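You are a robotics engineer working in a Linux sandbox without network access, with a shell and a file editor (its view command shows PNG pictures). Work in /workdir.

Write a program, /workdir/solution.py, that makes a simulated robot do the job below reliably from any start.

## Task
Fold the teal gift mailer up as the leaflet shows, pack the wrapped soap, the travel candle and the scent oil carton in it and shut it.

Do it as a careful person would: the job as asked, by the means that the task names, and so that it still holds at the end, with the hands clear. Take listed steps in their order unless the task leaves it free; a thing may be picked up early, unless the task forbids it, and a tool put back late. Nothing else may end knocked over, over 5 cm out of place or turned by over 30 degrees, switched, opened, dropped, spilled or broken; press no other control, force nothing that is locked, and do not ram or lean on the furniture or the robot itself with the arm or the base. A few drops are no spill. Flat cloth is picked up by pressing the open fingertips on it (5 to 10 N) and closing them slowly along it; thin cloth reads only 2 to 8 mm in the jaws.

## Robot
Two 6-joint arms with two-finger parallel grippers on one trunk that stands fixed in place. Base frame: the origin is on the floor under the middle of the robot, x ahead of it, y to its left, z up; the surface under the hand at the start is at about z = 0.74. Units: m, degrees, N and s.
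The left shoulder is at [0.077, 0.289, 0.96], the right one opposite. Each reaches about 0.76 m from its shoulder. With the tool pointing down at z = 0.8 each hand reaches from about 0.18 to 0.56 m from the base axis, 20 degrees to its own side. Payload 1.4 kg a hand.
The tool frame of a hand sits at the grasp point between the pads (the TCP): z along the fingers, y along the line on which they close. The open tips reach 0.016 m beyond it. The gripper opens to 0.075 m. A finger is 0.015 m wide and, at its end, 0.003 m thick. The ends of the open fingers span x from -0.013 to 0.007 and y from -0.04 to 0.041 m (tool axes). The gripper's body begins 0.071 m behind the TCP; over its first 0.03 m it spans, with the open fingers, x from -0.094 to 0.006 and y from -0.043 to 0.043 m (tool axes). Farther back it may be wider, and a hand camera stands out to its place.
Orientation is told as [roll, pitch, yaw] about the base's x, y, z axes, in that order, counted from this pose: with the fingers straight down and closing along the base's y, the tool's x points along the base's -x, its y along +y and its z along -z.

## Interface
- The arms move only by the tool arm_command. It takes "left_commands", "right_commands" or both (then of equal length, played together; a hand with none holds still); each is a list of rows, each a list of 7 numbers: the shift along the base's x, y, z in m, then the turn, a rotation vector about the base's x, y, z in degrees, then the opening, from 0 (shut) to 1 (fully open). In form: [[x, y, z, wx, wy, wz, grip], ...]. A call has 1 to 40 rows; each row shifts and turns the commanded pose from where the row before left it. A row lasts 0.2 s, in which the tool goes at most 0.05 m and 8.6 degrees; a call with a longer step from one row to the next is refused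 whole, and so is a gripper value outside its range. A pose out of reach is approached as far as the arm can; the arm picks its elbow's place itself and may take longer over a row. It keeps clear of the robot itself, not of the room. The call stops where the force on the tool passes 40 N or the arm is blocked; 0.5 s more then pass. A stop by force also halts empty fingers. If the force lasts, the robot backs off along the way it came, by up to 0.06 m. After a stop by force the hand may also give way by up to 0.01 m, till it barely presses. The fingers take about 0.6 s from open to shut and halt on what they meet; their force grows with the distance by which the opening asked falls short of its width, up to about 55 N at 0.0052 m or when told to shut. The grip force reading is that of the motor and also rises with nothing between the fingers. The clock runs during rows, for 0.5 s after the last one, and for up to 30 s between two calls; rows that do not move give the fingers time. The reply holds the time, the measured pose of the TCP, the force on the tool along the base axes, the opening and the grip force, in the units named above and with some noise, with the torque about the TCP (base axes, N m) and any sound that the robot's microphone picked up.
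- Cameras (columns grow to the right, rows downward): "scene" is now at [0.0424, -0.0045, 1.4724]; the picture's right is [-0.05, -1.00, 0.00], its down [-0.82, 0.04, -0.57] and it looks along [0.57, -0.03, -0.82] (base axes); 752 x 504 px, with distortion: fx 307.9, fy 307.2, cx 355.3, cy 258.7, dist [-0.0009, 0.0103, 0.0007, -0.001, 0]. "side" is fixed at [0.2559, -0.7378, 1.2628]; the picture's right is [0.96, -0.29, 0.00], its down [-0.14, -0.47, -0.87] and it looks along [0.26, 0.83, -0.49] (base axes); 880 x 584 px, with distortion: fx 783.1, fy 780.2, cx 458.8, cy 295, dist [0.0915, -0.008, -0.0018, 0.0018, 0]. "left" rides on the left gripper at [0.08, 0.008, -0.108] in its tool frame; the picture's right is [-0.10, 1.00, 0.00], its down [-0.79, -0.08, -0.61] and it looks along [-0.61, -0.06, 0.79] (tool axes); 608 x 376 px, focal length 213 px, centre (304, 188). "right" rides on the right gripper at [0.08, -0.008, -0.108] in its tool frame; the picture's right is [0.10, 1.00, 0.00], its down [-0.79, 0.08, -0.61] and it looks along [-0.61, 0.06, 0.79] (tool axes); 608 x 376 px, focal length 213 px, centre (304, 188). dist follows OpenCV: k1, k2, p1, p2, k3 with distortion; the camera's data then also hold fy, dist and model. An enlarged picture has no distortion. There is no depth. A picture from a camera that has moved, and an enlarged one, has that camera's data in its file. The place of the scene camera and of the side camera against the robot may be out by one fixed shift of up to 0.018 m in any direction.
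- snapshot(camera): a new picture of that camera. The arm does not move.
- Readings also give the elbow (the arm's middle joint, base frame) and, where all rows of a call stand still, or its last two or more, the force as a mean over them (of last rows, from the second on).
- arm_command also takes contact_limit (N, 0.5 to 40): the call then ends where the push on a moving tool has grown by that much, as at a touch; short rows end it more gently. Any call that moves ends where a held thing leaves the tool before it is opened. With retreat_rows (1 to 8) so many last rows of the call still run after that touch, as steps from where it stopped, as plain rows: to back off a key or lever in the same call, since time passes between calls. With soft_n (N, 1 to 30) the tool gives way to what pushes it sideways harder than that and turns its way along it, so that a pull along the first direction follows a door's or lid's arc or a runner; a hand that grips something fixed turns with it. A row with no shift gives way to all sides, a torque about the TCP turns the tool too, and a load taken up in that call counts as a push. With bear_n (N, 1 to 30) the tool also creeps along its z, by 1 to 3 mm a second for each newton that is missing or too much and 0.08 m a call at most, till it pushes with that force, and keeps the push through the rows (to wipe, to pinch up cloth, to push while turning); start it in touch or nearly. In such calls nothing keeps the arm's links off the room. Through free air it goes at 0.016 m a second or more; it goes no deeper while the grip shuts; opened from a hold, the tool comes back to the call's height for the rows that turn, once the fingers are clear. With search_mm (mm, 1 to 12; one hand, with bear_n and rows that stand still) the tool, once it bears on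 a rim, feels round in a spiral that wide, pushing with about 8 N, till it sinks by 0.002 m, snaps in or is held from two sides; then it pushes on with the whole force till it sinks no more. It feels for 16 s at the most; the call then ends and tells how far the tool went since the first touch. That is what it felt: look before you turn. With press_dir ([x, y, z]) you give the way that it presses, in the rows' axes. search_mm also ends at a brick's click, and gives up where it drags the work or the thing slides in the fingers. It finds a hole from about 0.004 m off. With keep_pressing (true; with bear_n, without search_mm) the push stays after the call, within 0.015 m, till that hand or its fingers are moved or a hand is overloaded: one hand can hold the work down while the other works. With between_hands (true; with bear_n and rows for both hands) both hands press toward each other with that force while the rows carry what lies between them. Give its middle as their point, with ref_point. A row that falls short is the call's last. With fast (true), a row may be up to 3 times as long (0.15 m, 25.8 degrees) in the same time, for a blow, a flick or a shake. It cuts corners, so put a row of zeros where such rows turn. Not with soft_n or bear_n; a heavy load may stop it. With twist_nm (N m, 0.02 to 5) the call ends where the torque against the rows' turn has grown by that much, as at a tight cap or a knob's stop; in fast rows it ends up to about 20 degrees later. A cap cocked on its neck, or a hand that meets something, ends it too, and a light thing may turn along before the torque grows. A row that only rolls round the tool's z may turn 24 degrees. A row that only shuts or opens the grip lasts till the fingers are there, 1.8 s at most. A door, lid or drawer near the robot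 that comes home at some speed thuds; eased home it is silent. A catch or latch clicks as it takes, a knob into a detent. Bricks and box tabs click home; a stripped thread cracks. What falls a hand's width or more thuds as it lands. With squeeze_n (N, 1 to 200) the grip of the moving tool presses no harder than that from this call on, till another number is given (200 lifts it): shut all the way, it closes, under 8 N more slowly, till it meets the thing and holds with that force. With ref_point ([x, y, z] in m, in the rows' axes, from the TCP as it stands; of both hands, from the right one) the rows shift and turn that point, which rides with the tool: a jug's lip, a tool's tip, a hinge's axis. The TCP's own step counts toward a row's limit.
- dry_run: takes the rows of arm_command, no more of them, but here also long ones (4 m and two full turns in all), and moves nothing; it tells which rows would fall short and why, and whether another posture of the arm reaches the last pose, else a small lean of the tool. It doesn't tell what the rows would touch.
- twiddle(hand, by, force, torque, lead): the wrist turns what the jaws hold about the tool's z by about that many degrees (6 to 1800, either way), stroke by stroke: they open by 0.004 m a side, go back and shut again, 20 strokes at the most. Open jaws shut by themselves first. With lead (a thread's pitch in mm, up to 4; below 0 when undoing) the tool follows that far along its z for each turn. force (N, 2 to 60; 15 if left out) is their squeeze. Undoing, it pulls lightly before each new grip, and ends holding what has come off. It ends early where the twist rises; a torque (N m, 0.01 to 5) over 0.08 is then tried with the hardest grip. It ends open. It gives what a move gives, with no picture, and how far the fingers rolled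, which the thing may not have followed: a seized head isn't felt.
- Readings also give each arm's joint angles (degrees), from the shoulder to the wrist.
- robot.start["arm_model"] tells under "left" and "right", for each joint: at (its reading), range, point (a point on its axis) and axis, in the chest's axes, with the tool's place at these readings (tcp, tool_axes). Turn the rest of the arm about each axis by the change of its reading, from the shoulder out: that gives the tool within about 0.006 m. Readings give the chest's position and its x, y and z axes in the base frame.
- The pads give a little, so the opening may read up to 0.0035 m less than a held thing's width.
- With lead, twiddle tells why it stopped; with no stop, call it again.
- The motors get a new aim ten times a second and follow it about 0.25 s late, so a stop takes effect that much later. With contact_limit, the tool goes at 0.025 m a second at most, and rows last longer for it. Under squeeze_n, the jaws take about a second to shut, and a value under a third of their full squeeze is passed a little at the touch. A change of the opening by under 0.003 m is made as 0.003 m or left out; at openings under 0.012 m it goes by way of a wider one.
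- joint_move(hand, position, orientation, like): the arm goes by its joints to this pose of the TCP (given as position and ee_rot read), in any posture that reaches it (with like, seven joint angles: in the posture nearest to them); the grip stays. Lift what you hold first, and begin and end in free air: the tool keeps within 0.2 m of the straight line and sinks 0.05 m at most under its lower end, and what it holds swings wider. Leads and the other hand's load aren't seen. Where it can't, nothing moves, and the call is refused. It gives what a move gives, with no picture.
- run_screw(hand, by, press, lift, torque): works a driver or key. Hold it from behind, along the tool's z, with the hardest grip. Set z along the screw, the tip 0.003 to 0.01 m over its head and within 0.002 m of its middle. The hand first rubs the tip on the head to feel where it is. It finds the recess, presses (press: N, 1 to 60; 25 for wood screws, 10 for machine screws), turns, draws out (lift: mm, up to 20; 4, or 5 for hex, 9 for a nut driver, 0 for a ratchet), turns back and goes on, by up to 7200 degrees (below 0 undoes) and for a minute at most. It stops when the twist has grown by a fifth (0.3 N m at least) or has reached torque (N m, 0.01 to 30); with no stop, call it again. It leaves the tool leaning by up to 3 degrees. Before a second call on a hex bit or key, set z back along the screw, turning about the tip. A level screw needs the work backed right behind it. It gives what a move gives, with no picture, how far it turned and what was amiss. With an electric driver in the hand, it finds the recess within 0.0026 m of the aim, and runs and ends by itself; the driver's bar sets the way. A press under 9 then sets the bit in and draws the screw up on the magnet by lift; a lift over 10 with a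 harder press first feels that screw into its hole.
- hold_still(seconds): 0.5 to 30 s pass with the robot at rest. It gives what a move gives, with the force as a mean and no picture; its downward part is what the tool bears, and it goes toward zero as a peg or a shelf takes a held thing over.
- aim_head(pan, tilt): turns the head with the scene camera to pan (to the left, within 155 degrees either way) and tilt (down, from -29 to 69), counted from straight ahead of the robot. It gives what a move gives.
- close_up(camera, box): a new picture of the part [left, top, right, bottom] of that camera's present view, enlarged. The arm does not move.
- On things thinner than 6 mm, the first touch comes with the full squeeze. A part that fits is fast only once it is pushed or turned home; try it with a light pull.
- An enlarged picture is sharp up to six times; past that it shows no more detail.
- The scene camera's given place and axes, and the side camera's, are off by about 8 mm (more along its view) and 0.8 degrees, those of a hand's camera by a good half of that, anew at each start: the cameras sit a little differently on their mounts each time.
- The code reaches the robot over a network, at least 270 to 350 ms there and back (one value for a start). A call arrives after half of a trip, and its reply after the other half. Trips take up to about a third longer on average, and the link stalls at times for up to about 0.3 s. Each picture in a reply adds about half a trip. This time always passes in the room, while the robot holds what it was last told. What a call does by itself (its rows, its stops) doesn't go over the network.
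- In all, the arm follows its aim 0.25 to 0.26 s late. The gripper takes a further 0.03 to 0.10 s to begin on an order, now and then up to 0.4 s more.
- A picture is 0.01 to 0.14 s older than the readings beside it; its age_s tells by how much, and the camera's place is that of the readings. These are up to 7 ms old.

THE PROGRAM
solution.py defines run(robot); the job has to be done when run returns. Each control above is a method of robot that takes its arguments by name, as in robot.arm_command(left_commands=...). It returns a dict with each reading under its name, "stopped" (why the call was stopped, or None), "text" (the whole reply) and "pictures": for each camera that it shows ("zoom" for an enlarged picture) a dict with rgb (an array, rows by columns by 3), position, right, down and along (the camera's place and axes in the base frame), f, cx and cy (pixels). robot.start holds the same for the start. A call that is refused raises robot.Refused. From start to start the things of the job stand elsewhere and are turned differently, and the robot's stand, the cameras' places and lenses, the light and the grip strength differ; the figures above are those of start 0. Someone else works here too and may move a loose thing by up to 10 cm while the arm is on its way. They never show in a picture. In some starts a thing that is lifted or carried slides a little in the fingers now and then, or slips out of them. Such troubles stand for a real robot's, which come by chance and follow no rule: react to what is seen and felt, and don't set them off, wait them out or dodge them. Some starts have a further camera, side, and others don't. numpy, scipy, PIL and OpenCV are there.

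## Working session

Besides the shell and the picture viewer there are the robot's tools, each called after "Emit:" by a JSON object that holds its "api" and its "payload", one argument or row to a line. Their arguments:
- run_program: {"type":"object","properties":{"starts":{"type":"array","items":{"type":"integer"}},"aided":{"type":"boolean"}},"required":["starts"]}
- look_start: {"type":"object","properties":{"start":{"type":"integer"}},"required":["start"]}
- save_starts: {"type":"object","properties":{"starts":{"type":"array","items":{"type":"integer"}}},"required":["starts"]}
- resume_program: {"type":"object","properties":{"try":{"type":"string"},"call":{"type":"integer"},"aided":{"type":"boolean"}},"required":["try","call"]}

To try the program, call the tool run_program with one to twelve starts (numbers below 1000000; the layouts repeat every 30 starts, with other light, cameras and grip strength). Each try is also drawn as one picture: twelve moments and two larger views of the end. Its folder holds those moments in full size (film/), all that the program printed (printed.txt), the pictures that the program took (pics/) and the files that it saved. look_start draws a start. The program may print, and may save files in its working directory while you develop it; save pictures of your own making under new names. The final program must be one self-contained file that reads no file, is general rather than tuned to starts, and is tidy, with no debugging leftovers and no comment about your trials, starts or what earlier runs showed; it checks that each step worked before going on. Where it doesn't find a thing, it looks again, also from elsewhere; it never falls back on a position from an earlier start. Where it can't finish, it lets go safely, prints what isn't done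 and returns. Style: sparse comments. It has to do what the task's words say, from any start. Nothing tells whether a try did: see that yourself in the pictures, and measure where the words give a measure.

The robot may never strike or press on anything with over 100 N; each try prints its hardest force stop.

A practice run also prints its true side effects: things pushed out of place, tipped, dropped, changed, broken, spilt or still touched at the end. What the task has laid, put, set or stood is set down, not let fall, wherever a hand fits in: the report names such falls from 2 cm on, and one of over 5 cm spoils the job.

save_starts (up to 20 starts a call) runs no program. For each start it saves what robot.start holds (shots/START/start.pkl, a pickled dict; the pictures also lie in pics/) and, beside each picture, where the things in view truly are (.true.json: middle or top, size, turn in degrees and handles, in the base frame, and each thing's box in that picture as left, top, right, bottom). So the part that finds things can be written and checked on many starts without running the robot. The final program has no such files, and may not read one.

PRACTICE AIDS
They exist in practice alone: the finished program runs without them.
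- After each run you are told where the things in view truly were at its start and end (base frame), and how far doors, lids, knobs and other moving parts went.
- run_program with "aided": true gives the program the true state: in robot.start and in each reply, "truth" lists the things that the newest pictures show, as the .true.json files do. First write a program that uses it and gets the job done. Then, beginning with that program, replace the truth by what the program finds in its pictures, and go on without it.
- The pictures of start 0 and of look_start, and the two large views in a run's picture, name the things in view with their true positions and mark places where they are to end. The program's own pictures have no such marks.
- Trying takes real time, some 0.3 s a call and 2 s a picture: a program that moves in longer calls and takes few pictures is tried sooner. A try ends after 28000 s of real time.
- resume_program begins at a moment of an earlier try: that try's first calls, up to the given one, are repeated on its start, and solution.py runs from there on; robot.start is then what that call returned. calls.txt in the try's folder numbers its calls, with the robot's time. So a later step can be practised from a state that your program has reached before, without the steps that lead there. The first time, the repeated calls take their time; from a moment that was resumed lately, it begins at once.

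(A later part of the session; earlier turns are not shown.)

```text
truly, at the end (base frame, m): teal gift mailer middle [0.422, 0.131, 0.741], turned -87.0 degrees; wrapped soap middle [0.419, 0.083, 0.753], turned -178.0 degrees; teal gift mailer inside top [0.426, 0.131, 0.743], turned -87.0 degrees; travel candle middle [0.438, 0.143, 0.755], turned -159.0 degrees; scent oil carton middle [0.415, 0.187, 0.755], turned -177.0 degrees; teal gift mailer left front ear middle [0.387, 0.22, 0.768], turned to 89.5 degrees (shut 90.0, open 0.0); teal gift mailer left wall top middle [0.418, 0.221, 0.796], turned to 93.3 degrees (shut 90.0, open 0.0); teal gift mailer left outer wall middle [0.418, 0.224, 0.769], turned to 89.5 degrees (shut 90.0, open 0.0); teal gift mailer left inner wall middle [0.418, 0.217, 0.769], turned to 85.9 degrees (shut 90.0, open 0.0); teal gift mailer left lid wing middle [0.419, 0.213, 0.774], turned to 90.8 degrees (shut 90.0, open 0.0); teal gift mailer left back ear middle [0.448, 0.222, 0.767], turned to 89.5 degrees (shut 90.0, open 0.0); teal gift mailer front wall middle [0.368, 0.129, 0.769], turned to 89.2 degrees (shut 90.0, open 0.0); teal gift mailer tuck flap middle [0.371, 0.129, 0.768], turned to 88.3 degrees (shut 90.0, open 0.0); teal gift mailer lid middle [0.422, 0.131, 0.794], turned to 91.2 degrees (shut 90.0, open 0.0); teal gift mailer back wall middle [0.475, 0.133, 0.769], turned to 91.3 degrees (shut 90.0, open 0.0)
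truly, parts that move: teal gift mailer front wall turns from 90 (shut) to 0 (open) degrees: 0 at the start, 0 to 150.8 on the way, 89.2 at the end; teal gift mailer right front ear turns from 90 (shut) to 0 (open) degrees: -0 at the start, -40.2 to 168 on the way, 89.5 at the end; teal gift mailer left front ear turns from 90 (shut) to 0 (open) degrees: -0 at the start, -40.2 to 152.6 on the way, 89.5 at the end; teal gift mailer right outer wall turns from 90 (shut) to 0 (open) degrees: -0 at the start, -0.1 to 91.2 on the way, 89.5 at the end; teal gift mailer right wall top turns from 90 (shut) to 0 (open) degrees: 0 at the start, 0 to 91.8 on the way, 85.5 at the end; teal gift mailer right inner wall turns from 90 (shut) to 0 (open) degrees: 0 at the start, 0 to 110.5 on the way, 93.7 at the end; teal gift mailer left outer wall turns from 90 (shut) to 0 (open) degrees: -0 at the start, -0.3 to 90.5 on the way, 89.5 at the end; teal gift mailer back wall turns from 90 (shut) to 0 (open) degrees: -0 at the start, -0 to 148.3 on the way, 91.3 at the end
The mailer is folded, packed and shut.

start 134: the program ran to its end; ended at 1069 s after 451 calls; force stops 1, the hardest at 40 N; side effects: none; picture: runs/086_start134/film.png
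truly, at the start (base frame, m): teal gift mailer middle [0.284, 0.31, 0.741], turned -82.0 degrees; wrapped soap middle [0.442, -0.076, 0.759], turned 136.0 degrees; teal gift mailer inside top [0.287, 0.31, 0.743], turned -82.0 degrees; travel candle middle [0.374, -0.135, 0.761], turned 133.0 degrees; scent oil carton middle [0.317, -0.198, 0.761], turned 128.0 degrees; teal gift mailer back wall middle [0.364, 0.321, 0.741], turned to -0.0 degrees (shut 90.0, open 0.0); teal gift mailer right back ear middle [0.379, 0.208, 0.741], turned to 0.0 degrees (shut 90.0, open 0.0); teal gift mailer right outer wall middle [0.3, 0.19, 0.741], turned to -0.0 degrees (shut 90.0, open 0.0); teal gift mailer lid middle [0.443, 0.332, 0.741], turned to -0.0 degrees (shut 90.0, open 0.0); teal gift mailer right lid wing middle [0.458, 0.231, 0.741], turned to 0.0 degrees (shut 90.0, open 0.0); teal gift mailer right wall top middle [0.304, 0.159, 0.741], turned to 0.0 degrees (shut 90.0, open 0.0); teal gift mailer front wall middle [0.203, 0.298, 0.741], turned to 0.0 degrees (shut 90.0, open 0.0); teal gift mailer left back ear middle [0.347, 0.433, 0.741], turned to 0.0 degrees (shut 90.0, open 0.0); teal gift mailer right front ear middle [0.22, 0.186, 0.741], turned to -0.0 degrees (shut 90.0, open 0.0); teal gift mailer right inner wall middle [0.309, 0.129, 0.741], turned to 0.0 degrees (shut 90.0, open 0.0); teal gift mailer left outer wall middle [0.267, 0.43, 0.741], turned to -0.0 degrees (shut 90.0, open 0.0)
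truly, at the end (base frame, m): teal gift mailer middle [0.423, 0.105, 0.741], turned -86.0 degrees; wrapped soap middle [0.424, 0.065, 0.753], turned -176.0 degrees; teal gift mailer inside top [0.427, 0.105, 0.743], turned -86.0 degrees; travel candle middle [0.438, 0.12, 0.755], turned 112.0 degrees; scent oil carton middle [0.416, 0.163, 0.755], turned -174.0 degrees; gift goods board middle [0.377, -0.138, 0.744], turned 133.0 degrees; teal gift mailer left front ear middle [0.387, 0.193, 0.768], turned to 89.5 degrees (shut 90.0, open 0.0); teal gift mailer left wall top middle [0.417, 0.195, 0.797], turned to 84.5 degrees (shut 90.0, open 0.0); teal gift mailer left outer wall middle [0.417, 0.199, 0.769], turned to 89.5 degrees (shut 90.0, open 0.0); teal gift mailer left inner wall middle [0.417, 0.191, 0.77], turned to 94.7 degrees (shut 90.0, open 0.0); teal gift mailer left lid wing middle [0.418, 0.185, 0.774], turned to 96.6 degrees (shut 90.0, open 0.0); teal gift mailer left back ear middle [0.447, 0.197, 0.767], turned to 89.5 degrees (shut 90.0, open 0.0); teal gift mailer front wall middle [0.369, 0.102, 0.769], turned to 89.1 degrees (shut 90.0, open 0.0); teal gift mailer tuck flap middle [0.372, 0.102, 0.768], turned to 88.3 degrees (shut 90.0, open 0.0); teal gift mailer lid middle [0.423, 0.105, 0.794], turned to 91.2 degrees (shut 90.0, open 0.0)
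truly, parts that move: teal gift mailer back wall turns from 90 (shut) to 0 (open) degrees: -0 at the start, -0 to 149.9 on the way, 91.3 at the end; teal gift mailer right back ear turns from 90 (shut) to 0 (open) degrees: 0 at the start, -30.8 to 162.2 on the way, 89.5 at the end; teal gift mailer right outer wall turns from 90 (shut) to 0 (open) degrees: -0 at the start, -0.1 to 90.7 on the way, 89.5 at the end; teal gift mailer lid turns from 90 (shut) to 0 (open) degrees: -0 at the start, -33.4 to 91.2 on the way, 91.2 at the end; teal gift mailer right lid wing turns from 90 (shut) to 0 (open) degrees: 0 at the start, 0 to 172 on the way, 91.4 at the end; teal gift mailer right wall top turns from 90 (shut) to 0 (open) degrees: 0 at the start, -0.1 to 95 on the way, 94 at the end; teal gift mailer front wall turns from 90 (shut) to 0 (open) degrees: 0 at the start, 0 to 148.6 on the way, 89.1 at the end; teal gift mailer left back ear turns from 90 (shut) to 0 (open) degrees: 0 at the start, -30.8 to 172 on the way, 89.5 at the end
The mailer is folded, packed and shut.

start 136: the program ran to its end; ended at 1115 s after 476 calls; force stops 1, the hardest at 40 N; side effects: none; picture: runs/086_start136/film.png
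truly, at the start (base frame, m): teal gift mailer middle [0.33, 0.225, 0.741], turned -98.0 degrees; wrapped soap middle [0.274, -0.272, 0.759], turned -13.0 degrees; teal gift mailer inside top [0.334, 0.224, 0.743], turned -98.0 degrees; travel candle middle [0.303, -0.187, 0.761], turned -16.0 degrees; scent oil carton middle [0.32, -0.103, 0.761], turned -21.0 degrees; teal gift mailer right outer wall middle [0.312, 0.105, 0.741], turned to -0.0 degrees (shut 90.0, open 0.0); teal gift mailer right front ear middle [0.234, 0.124, 0.741], turned to -0.0 degrees (shut 90.0, open 0.0); teal gift mailer right wall top middle [0.308, 0.074, 0.741], turned to 0.0 degrees (shut 90.0, open 0.0); teal gift mailer right inner wall middle [0.303, 0.044, 0.741], turned to 0.0 degrees (shut 90.0, open 0.0); teal gift mailer right back ear middle [0.393, 0.101, 0.741], turned to 0.0 degrees (shut 90.0, open 0.0); teal gift mailer front wall middle [0.25, 0.236, 0.741], turned to 0.0 degrees (shut 90.0, open 0.0); teal gift mailer back wall middle [0.411, 0.213, 0.741], turned to -0.0 degrees (shut 90.0, open 0.0); gift goods board middle [0.299, -0.186, 0.744], turned -16.0 degrees; teal gift mailer right lid wing middle [0.476, 0.1, 0.741], turned to 0.0 degrees (shut 90.0, open 0.0); teal gift mailer lid middle [0.49, 0.201, 0.741], turned to -0.0 degrees (shut 90.0, open 0.0); teal gift mailer left outer wall middle [0.348, 0.344, 0.741], turned to -0.0 degrees (shut 90.0, open 0.0)
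truly, at the end (base frame, m): teal gift mailer middle [0.44, 0.081, 0.742], turned -90.0 degrees; wrapped soap middle [0.429, 0.039, 0.754], turned 0.0 degrees; teal gift mailer inside top [0.444, 0.081, 0.743], turned -90.0 degrees; travel candle middle [0.455, 0.095, 0.755], turned -72.0 degrees; scent oil carton middle [0.434, 0.137, 0.755], turned 3.0 degrees; gift goods board middle [0.301, -0.214, 0.744], turned -23.0 degrees; teal gift mailer left front ear middle [0.41, 0.171, 0.768], turned to 89.5 degrees (shut 90.0, open 0.0); teal gift mailer left wall top middle [0.44, 0.171, 0.796], turned to 91.9 degrees (shut 90.0, open 0.0); teal gift mailer left outer wall middle [0.44, 0.174, 0.769], turned to 89.5 degrees (shut 90.0, open 0.0); teal gift mailer left inner wall middle [0.44, 0.167, 0.769], turned to 87.3 degrees (shut 90.0, open 0.0); teal gift mailer left lid wing middle [0.441, 0.162, 0.774], turned to 92.3 degrees (shut 90.0, open 0.0); teal gift mailer left back ear middle [0.47, 0.171, 0.767], turned to 89.5 degrees (shut 90.0, open 0.0); teal gift mailer front wall middle [0.385, 0.081, 0.769], turned to 89.4 degrees (shut 90.0, open 0.0); teal gift mailer tuck flap middle [0.388, 0.081, 0.768], turned to 88.0 degrees (shut 90.0, open 0.0); teal gift mailer lid middle [0.44, 0.081, 0.794], turned to 91.5 degrees (shut 90.0, open 0.0)
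truly, parts that move: teal gift mailer right outer wall turns from 90 (shut) to 0 (open) degrees: -0 at the start, -0.1 to 90.5 on the way, 89.5 at the end; teal gift mailer right front ear turns from 90 (shut) to 0 (open) degrees: -0 at the start, -35.3 to 167.6 on the way, 89.5 at the end; teal gift mailer right wall top turns from 90 (shut) to 0 (open) degrees: 0 at the start, -0.1 to 97.2 on the way, 95 at the end; teal gift mailer right inner wall turns from 90 (shut) to 0 (open) degrees: 0 at the start, -0.1 to 110.2 on the way, 85.2 at the end; teal gift mailer right back ear turns from 90 (shut) to 0 (open) degrees: 0 at the start, -33.2 to 164.3 on the way, 89.5 at the end; teal gift mailer front wall turns from 90 (shut) to 0 (open) degrees: 0 at the start, 0 to 149.5 on the way, 89.4 at the end; teal gift mailer back wall turns from 90 (shut) to 0 (open) degrees: -0 at the start, -0 to 150.6 on the way, 91.1 at the end; teal gift mailer right lid wing turns from 90 (shut) to 0 (open) degrees: 0 at the start, 0 to 172 on the way, 92.1 at the end
The mailer is folded, packed and shut.

start 140: the program ran to its end; ended at 661 s after 261 calls; force stops 0; side effects: none; picture: runs/086_start140/film.png
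truly, at the start (base frame, m): teal gift mailer middle [0.504, 0.196, 0.741], turned -102.0 degrees; wrapped soap middle [0.586, -0.151, 0.759], turned 107.0 degrees; teal gift mailer inside top [0.508, 0.195, 0.743], turned -102.0 degrees; travel candle middle [0.498, -0.168, 0.761], turned 104.0 degrees; scent oil carton middle [0.417, -0.195, 0.761], turned 99.0 degrees; teal gift mailer right front ear middle [0.403, 0.101, 0.741], turned to -0.0 degrees (shut 90.0, open 0.0); teal gift mailer front wall middle [0.425, 0.213, 0.741], turned to 0.0 degrees (shut 90.0, open 0.0); teal gift mailer right outer wall middle [0.48, 0.078, 0.741], turned to -0.0 degrees (shut 90.0, open 0.0); teal gift mailer right wall top middle [0.474, 0.047, 0.741], turned to 0.0 degrees (shut 90.0, open 0.0); teal gift mailer right inner wall middle [0.468, 0.018, 0.741], turned to 0.0 degrees (shut 90.0, open 0.0); teal gift mailer left front ear middle [0.449, 0.324, 0.741], turned to -0.0 degrees (shut 90.0, open 0.0); teal gift mailer right back ear middle [0.56, 0.069, 0.741], turned to 0.0 degrees (shut 90.0, open 0.0); teal gift mailer back wall middle [0.584, 0.18, 0.741], turned to -0.0 degrees (shut 90.0, open 0.0); teal gift mailer left outer wall middle [0.529, 0.315, 0.741], turned to -0.0 degrees (shut 90.0, open 0.0); teal gift mailer left wall top middle [0.535, 0.345, 0.741], turned to 0.0 degrees (shut 90.0, open 0.0); teal gift mailer right lid wing middle [0.643, 0.064, 0.741], turned to 0.0 degrees (shut 90.0, open 0.0)
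truly, at the end (base frame, m): teal gift mailer middle [0.424, 0.179, 0.741], turned -87.0 degrees; wrapped soap middle [0.586, -0.151, 0.759], turned 107.0 degrees; teal gift mailer inside top [0.428, 0.179, 0.743], turned -87.0 degrees; travel candle middle [0.498, -0.168, 0.761], turned 104.0 degrees; scent oil carton middle [0.417, -0.195, 0.761], turned 99.0 degrees; teal gift mailer left front ear middle [0.353, 0.288, 0.766], turned to -15.9 degrees (shut 90.0, open 0.0); teal gift mailer left inner wall middle [0.414, 0.36, 0.748], turned to 13.4 degrees (shut 90.0, open 0.0); teal gift mailer left wall top middle [0.415, 0.33, 0.742], turned to 0.2 degrees (shut 90.0, open 0.0); teal gift mailer left outer wall middle [0.417, 0.3, 0.742], turned to 0.1 degrees (shut 90.0, open 0.0); teal gift mailer left lid wing middle [0.485, 0.284, 0.849], turned to 10.7 degrees (shut 90.0, open 0.0); teal gift mailer left back ear middle [0.48, 0.295, 0.767], turned to -11.0 degrees (shut 90.0, open 0.0); teal gift mailer front wall middle [0.365, 0.176, 0.768], turned to 80.0 degrees (shut 90.0, open 0.0); teal gift mailer tuck flap middle [0.506, 0.183, 0.923], turned to -0.0 degrees (shut 90.0, open 0.0); teal gift mailer lid middle [0.494, 0.183, 0.848], turned to 0.5 degrees (shut 90.0, open 0.0); teal gift mailer back wall middle [0.482, 0.182, 0.769], turned to 80.9 degrees (shut 90.0, open 0.0); gift goods board middle [0.499, -0.172, 0.744], turned 104.0 degrees
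truly, parts that move: teal gift mailer right front ear turns from 90 (shut) to 0 (open) degrees: -0 at the start, -31.1 to 166.5 on the way, 67.4 at the end; teal gift mailer front wall turns from 90 (shut) to 0 (open) degrees: 0 at the start, 0 to 148.4 on the way, 80 at the end; teal gift mailer right outer wall turns from 90 (shut) to 0 (open) degrees: -0 at the start, -0.1 to 91 on the way, 14.1 at the end; teal gift mailer right wall top turns from 90 (shut) to 0 (open) degrees: 0 at the start, 0 to 83.4 on the way, 36.4 at the end; teal gift mailer right inner wall turns from 90 (shut) to 0 (open) degrees: 0 at the start, 0 to 111.2 on the way, 58.9 at the end; teal gift mailer left front ear turns from 90 (shut) to 0 (open) degrees: -0 at the start, -31.1 to -0 on the way, -15.9 at the end; teal gift mailer right back ear turns from 90 (shut) to 0 (open) degrees: 0 at the start, -25.6 to 164.9 on the way, 85.1 at the end; teal gift mailer back wall turns from 90 (shut) to 0 (open) degrees: -0 at the start, -0 to 148.4 on the way, 80.9 at the end
Not done: the mailer is not folded, not packed, not shut (an ear does not stay in).

start 143: the program ran to its end; ended at 678 s after 271 calls; force stops 0; side effects: none; picture: runs/086_start143/film.png
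truly, at the start (base frame, m): teal gift mailer middle [0.307, 0.221, 0.741], turned -122.0 degrees; wrapped soap middle [0.464, -0.151, 0.759], turned 97.0 degrees; teal gift mailer inside top [0.31, 0.219, 0.743], turned -122.0 degrees; travel candle middle [0.374, -0.152, 0.761], turned 94.0 degrees; scent oil carton middle [0.29, -0.165, 0.761], turned 89.0 degrees; teal gift mailer right back ear middle [0.316, 0.082, 0.741], turned to 0.0 degrees (shut 90.0, open 0.0); teal gift mailer right outer wall middle [0.244, 0.118, 0.741], turned to -0.0 degrees (shut 90.0, open 0.0); teal gift mailer back wall middle [0.377, 0.178, 0.741], turned to -0.0 degrees (shut 90.0, open 0.0); teal gift mailer right wall top middle [0.228, 0.091, 0.741], turned to 0.0 degrees (shut 90.0, open 0.0); teal gift mailer right lid wing middle [0.392, 0.049, 0.741], turned to 0.0 degrees (shut 90.0, open 0.0); teal gift mailer right inner wall middle [0.212, 0.065, 0.741], turned to 0.0 degrees (shut 90.0, open 0.0); teal gift mailer right front ear middle [0.179, 0.166, 0.741], turned to -0.0 degrees (shut 90.0, open 0.0); teal gift mailer lid middle [0.445, 0.136, 0.741], turned to -0.0 degrees (shut 90.0, open 0.0); teal gift mailer front wall middle [0.238, 0.263, 0.741], turned to 0.0 degrees (shut 90.0, open 0.0); teal gift mailer left back ear middle [0.435, 0.276, 0.741], turned to 0.0 degrees (shut 90.0, open 0.0); teal gift mailer left outer wall middle [0.37, 0.324, 0.741], turned to -0.0 degrees (shut 90.0, open 0.0)
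truly, at the end (base frame, m): teal gift mailer middle [0.409, 0.153, 0.741], turned -78.0 degrees; wrapped soap middle [0.464, -0.151, 0.759], turned 97.0 degrees; teal gift mailer inside top [0.413, 0.154, 0.743], turned -78.0 degrees; travel candle middle [0.374, -0.152, 0.761], turned 94.0 degrees; scent oil carton middle [0.29, -0.165, 0.761], turned 89.0 degrees; teal gift mailer left inner wall middle [0.373, 0.33, 0.748], turned to 13.7 degrees (shut 90.0, open 0.0); teal gift mailer left front ear middle [0.323, 0.25, 0.766], turned to -17.3 degrees (shut 90.0, open 0.0); teal gift mailer left wall top middle [0.379, 0.302, 0.742], turned to 0.4 degrees (shut 90.0, open 0.0); teal gift mailer left lid wing middle [0.451, 0.265, 0.849], turned to 11.1 degrees (shut 90.0, open 0.0); teal gift mailer left outer wall middle [0.385, 0.271, 0.742], turned to 0.1 degrees (shut 90.0, open 0.0); teal gift mailer left back ear middle [0.447, 0.276, 0.767], turned to -11.1 degrees (shut 90.0, open 0.0); gift goods board middle [0.375, -0.156, 0.744], turned 94.0 degrees; teal gift mailer front wall middle [0.352, 0.141, 0.768], turned to 80.5 degrees (shut 90.0, open 0.0); teal gift mailer tuck flap middle [0.484, 0.168, 0.924], turned to -0.0 degrees (shut 90.0, open 0.0); teal gift mailer lid middle [0.475, 0.167, 0.848], turned to 0.7 degrees (shut 90.0, open 0.0); teal gift mailer back wall middle [0.466, 0.165, 0.769], turned to 82.6 degrees (shut 90.0, open 0.0)
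truly, parts that move: teal gift mailer right back ear turns from 90 (shut) to 0 (open) degrees: 0 at the start, -25.3 to 163.7 on the way, 84.6 at the end; teal gift mailer right outer wall turns from 90 (shut) to 0 (open) degrees: -0 at the start, -0.1 to 90.7 on the way, 15.3 at the end; teal gift mailer back wall turns from 90 (shut) to 0 (open) degrees: -0 at the start, -0 to 148.2 on the way, 82.6 at the end; teal gift mailer right wall top turns from 90 (shut) to 0 (open) degrees: 0 at the start, -0.8 to 89.6 on the way, 38.9 at the end; teal gift mailer right lid wing turns from 90 (shut) to 0 (open) degrees: 0 at the start, 0 to 0 on the way, 0 at the end; teal gift mailer right inner wall turns from 90 (shut) to 0 (open) degrees: 0 at the start, 0 to 110.8 on the way, 52.3 at the end; teal gift mailer right front ear turns from 90 (shut) to 0 (open) degrees: -0 at the start, -32.6 to 169.4 on the way, 88.5 at the end; teal gift mailer lid turns from 90 (shut) to 0 (open) degrees: -0 at the start, -0 to 5 on the way, 0.7 at the end
Not done: the mailer is not folded, not packed, not shut (an ear does not stay in).

start 144: the program ran to its end; ended at 589 s after 228 calls; force stops 0; side effects: none; picture: runs/086_start144/film.png
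truly, at the start (base frame, m): teal gift mailer middle [0.406, 0.238, 0.741], turned -116.0 degrees; wrapped soap middle [0.376, -0.257, 0.759], turned -26.0 degrees; teal gift mailer inside top [0.41, 0.236, 0.743], turned -116.0 degrees; travel candle middle [0.423, -0.18, 0.761], turned -29.0 degrees; scent oil carton middle [0.458, -0.103, 0.761], turned -34.0 degrees; teal gift mailer front wall middle [0.333, 0.273, 0.741], turned to 0.0 degrees (shut 90.0, open 0.0); teal gift mailer right front ear middle [0.285, 0.171, 0.741], turned to -0.0 degrees (shut 90.0, open 0.0); teal gift mailer right outer wall middle [0.353, 0.129, 0.741], turned to -0.0 degrees (shut 90.0, open 0.0); gift goods board middle [0.42, -0.178, 0.744], turned -29.0 degrees; teal gift mailer right wall top middle [0.34, 0.101, 0.741], turned to 0.0 degrees (shut 90.0, open 0.0); teal gift mailer right inner wall middle [0.327, 0.074, 0.741], turned to 0.0 degrees (shut 90.0, open 0.0); teal gift mailer right back ear middle [0.429, 0.101, 0.741], turned to 0.0 degrees (shut 90.0, open 0.0); teal gift mailer back wall middle [0.48, 0.202, 0.741], turned to -0.0 degrees (shut 90.0, open 0.0); teal gift mailer left front ear middle [0.384, 0.375, 0.741], turned to -0.0 degrees (shut 90.0, open 0.0); teal gift mailer left outer wall middle [0.459, 0.347, 0.741], turned to -0.0 degrees (shut 90.0, open 0.0); teal gift mailer left wall top middle [0.473, 0.375, 0.741], turned to 0.0 degrees (shut 90.0, open 0.0)
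truly, at the end (base frame, m): teal gift mailer middle [0.37, 0.125, 0.795], turned -92.0 degrees; wrapped soap middle [0.376, -0.258, 0.759], turned -26.0 degrees; teal gift mailer inside top [0.372, 0.125, 0.792], turned -92.0 degrees; travel candle middle [0.423, -0.182, 0.761], turned -29.0 degrees; scent oil carton middle [0.458, -0.104, 0.761], turned -34.0 degrees; teal gift mailer left inner wall middle [0.384, 0.306, 0.801], turned to 13.6 degrees (shut 90.0, open 0.0); teal gift mailer left wall top middle [0.376, 0.277, 0.798], turned to 0.4 degrees (shut 90.0, open 0.0); teal gift mailer left front ear middle [0.379, 0.236, 0.867], turned to -15.5 degrees (shut 90.0, open 0.0); teal gift mailer left outer wall middle [0.374, 0.246, 0.798], turned to 0.5 degrees (shut 90.0, open 0.0); teal gift mailer left back ear middle [0.415, 0.238, 0.743], turned to -5.1 degrees (shut 90.0, open 0.0); gift goods board middle [0.42, -0.18, 0.744], turned -29.0 degrees; teal gift mailer front wall middle [0.379, 0.123, 0.86], turned to 77.4 degrees (shut 90.0, open 0.0); teal gift mailer left lid wing middle [0.497, 0.223, 0.749], turned to 10.8 degrees (shut 90.0, open 0.0); teal gift mailer back wall middle [0.412, 0.124, 0.743], turned to 74.1 degrees (shut 90.0, open 0.0)
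truly, parts that move: teal gift mailer front wall turns from 90 (shut) to 0 (open) degrees: 0 at the start, 0 to 148.2 on the way, 77.4 at the end; teal gift mailer right front ear turns from 90 (shut) to 0 (open) degrees: -0 at the start, -30.7 to 164.3 on the way, 85.7 at the end; teal gift mailer right outer wall turns from 90 (shut) to 0 (open) degrees: -0 at the start, -0.1 to 90.5 on the way, 51.6 at the end; teal gift mailer right wall top turns from 90 (shut) to 0 (open) degrees: 0 at the start, -0.1 to 82.7 on the way, 46.5 at the end; teal gift mailer right inner wall turns from 90 (shut) to 0 (open) degrees: 0 at the start, 0 to 111.2 on the way, 65.3 at the end; teal gift mailer right back ear turns from 90 (shut) to 0 (open) degrees: 0 at the start, -24.3 to 161 on the way, 83.5 at the end; teal gift mailer back wall turns from 90 (shut) to 0 (open) degrees: -0 at the start, -0 to 148 on the way, 74.1 at the end; teal gift mailer left front ear turns from 90 (shut) to 0 (open) degrees: -0 at the start, -30.7 to -0 on the way, -15.5 at the end
Not done: the mailer is not folded, not packed, not shut (the mailer is not to be seen).

start 145: the program ran to its end; ended at 1388 s after 649 calls; force stops 0; side effects: none; picture: runs/086_start145/film.png
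truly, at the start (base frame, m): teal gift mailer middle [0.447, 0.223, 0.741], turned -99.0 degrees; wrapped soap middle [0.528, -0.04, 0.759], turned -153.0 degrees; teal gift mailer inside top [0.451, 0.222, 0.743], turned -99.0 degrees; travel candle middle [0.562, -0.124, 0.761], turned -156.0 degrees; scent oil carton middle [0.603, -0.198, 0.761], turned -161.0 degrees; teal gift mailer front wall middle [0.367, 0.235, 0.741], turned to 0.0 degrees (shut 90.0, open 0.0); teal gift mailer right front ear middle [0.351, 0.123, 0.741], turned to -0.0 degrees (shut 90.0, open 0.0); teal gift mailer left front ear middle [0.385, 0.347, 0.741], turned to -0.0 degrees (shut 90.0, open 0.0); teal gift mailer right outer wall middle [0.429, 0.103, 0.741], turned to -0.0 degrees (shut 90.0, open 0.0); teal gift mailer right wall top middle [0.425, 0.073, 0.741], turned to 0.0 degrees (shut 90.0, open 0.0); teal gift mailer left outer wall middle [0.465, 0.343, 0.741], turned to -0.0 degrees (shut 90.0, open 0.0); teal gift mailer back wall middle [0.528, 0.211, 0.741], turned to -0.0 degrees (shut 90.0, open 0.0); teal gift mailer right inner wall middle [0.42, 0.043, 0.741], turned to 0.0 degrees (shut 90.0, open 0.0); teal gift mailer left wall top middle [0.47, 0.373, 0.741], turned to 0.0 degrees (shut 90.0, open 0.0); teal gift mailer right back ear middle [0.51, 0.099, 0.741], turned to 0.0 degrees (shut 90.0, open 0.0); teal gift mailer left inner wall middle [0.474, 0.403, 0.741], turned to 0.0 degrees (shut 90.0, open 0.0)
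truly, at the end (base frame, m): teal gift mailer middle [0.43, 0.113, 0.741], turned -96.0 degrees; wrapped soap middle [0.42, 0.072, 0.753], turned 174.0 degrees; teal gift mailer inside top [0.434, 0.113, 0.743], turned -96.0 degrees; travel candle middle [0.448, 0.125, 0.755], turned -170.0 degrees; scent oil carton middle [0.429, 0.17, 0.755], turned 175.0 degrees; teal gift mailer left front ear middle [0.41, 0.206, 0.767], turned to 89.5 degrees (shut 90.0, open 0.0); teal gift mailer left lid wing middle [0.437, 0.195, 0.812], turned to 90.8 degrees (shut 90.0, open 0.0); teal gift mailer left wall top middle [0.44, 0.203, 0.797], turned to 84.8 degrees (shut 90.0, open 0.0); teal gift mailer left outer wall middle [0.44, 0.206, 0.769], turned to 89.5 degrees (shut 90.0, open 0.0); teal gift mailer left inner wall middle [0.439, 0.199, 0.77], turned to 94.5 degrees (shut 90.0, open 0.0); teal gift mailer tuck flap middle [0.377, 0.119, 0.847], turned to 62.5 degrees (shut 90.0, open 0.0); teal gift mailer left back ear middle [0.47, 0.2, 0.767], turned to 89.5 degrees (shut 90.0, open 0.0); teal gift mailer front wall middle [0.377, 0.119, 0.769], turned to 90.6 degrees (shut 90.0, open 0.0); teal gift mailer lid middle [0.441, 0.112, 0.827], turned to 53.2 degrees (shut 90.0, open 0.0); teal gift mailer back wall middle [0.483, 0.108, 0.769], turned to 90.8 degrees (shut 90.0, open 0.0)
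truly, parts that move: teal gift mailer front wall turns from 90 (shut) to 0 (open) degrees: 0 at the start, 0 to 149.4 on the way, 90.6 at the end; teal gift mailer right front ear turns from 90 (shut) to 0 (open) degrees: -0 at the start, -35.1 to 167.2 on the way, 89.5 at the end; teal gift mailer left front ear turns from 90 (shut) to 0 (open) degrees: -0 at the start, -35.1 to 151.4 on the way, 89.5 at the end; teal gift mailer right outer wall turns from 90 (shut) to 0 (open) degrees: -0 at the start, -0.1 to 90.7 on the way, 89.5 at the end; teal gift mailer right wall top turns from 90 (shut) to 0 (open) degrees: 0 at the start, 0 to 94.5 on the way, 93.3 at the end; teal gift mailer left outer wall turns from 90 (shut) to 0 (open) degrees: -0 at the start, -0.4 to 90.5 on the way, 89.5 at the end; teal gift mailer back wall turns from 90 (shut) to 0 (open) degrees: -0 at the start, -0 to 148.2 on the way, 90.8 at the end; teal gift mailer right inner wall turns from 90 (shut) to 0 (open) degrees: 0 at the start, 0 to 111.2 on the way, 86 at the end
Not done: the mailer is not shut (the lid does not shut).
```

```bash
cd /workdir && ls && ls runs | tail -30 && wc -l src/*.py solution.py
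```

```text
__pycache__
an1.py
arm1.py
arm2.py
arm3.py
cam.py
camfit.pkl
ed.py
fin.sh
final_v1.py
geo1.py
geo2.py
geo3.py
grid.pkl
last.sh
lay.py
lint.py
mk.sh
mock.py
mont.py
off.py
p.sh
pics
r.sh
rec.py
rr.sh
runs
s.py
shots
solution.py
src
src_ctx10
src_ctx11
src_ctx12
src_ctx13
src_ctx14
src_ctx5
src_ctx9
start0
t1.py
t10.py
t11.py
t12.py
t13.py
t14.py
t15.py
t16.py
t16b.py
t17.py
t18.py
t19.py
t2.py
t20.py
t21.py
t22.py
t23.py
t24.py
t25.py
t26.py
t27.py
t3.py
t30.py
t31.py
t4.py
t5.py
t6.py
t7.py
t8.py
t9.py
t_cal.py
tg.py
tips1.py
tl.py
top.py
tst.py
tv.py
tv2.py
tv3.py
vl.py
081_start83
081_start84
081_start85
082_start100
082_start105
082_start107
082_start108
082_start110
082_start116
082_start117
082_start118
082_start119
082_start90
082_start91
082_start97
083_start117
084_start117
085_start110
086_start122
086_start124
086_start125
086_start126
086_start128
086_start132
086_start134
086_start136
086_start140
086_start143
086_start144
086_start145
    66 src/a.py
   239 src/b.py
    77 src/base0.py
   124 src/c.py
   278 src/d.py
   148 src/dev.py
    70 src/e.py
   189 src/f.py
   210 src/g.py
   324 src/h.py
   237 src/i.py
   186 src/j.py
   118 src/k.py
    46 src/kin0.py
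  2004 solution.py
  4316 total
```

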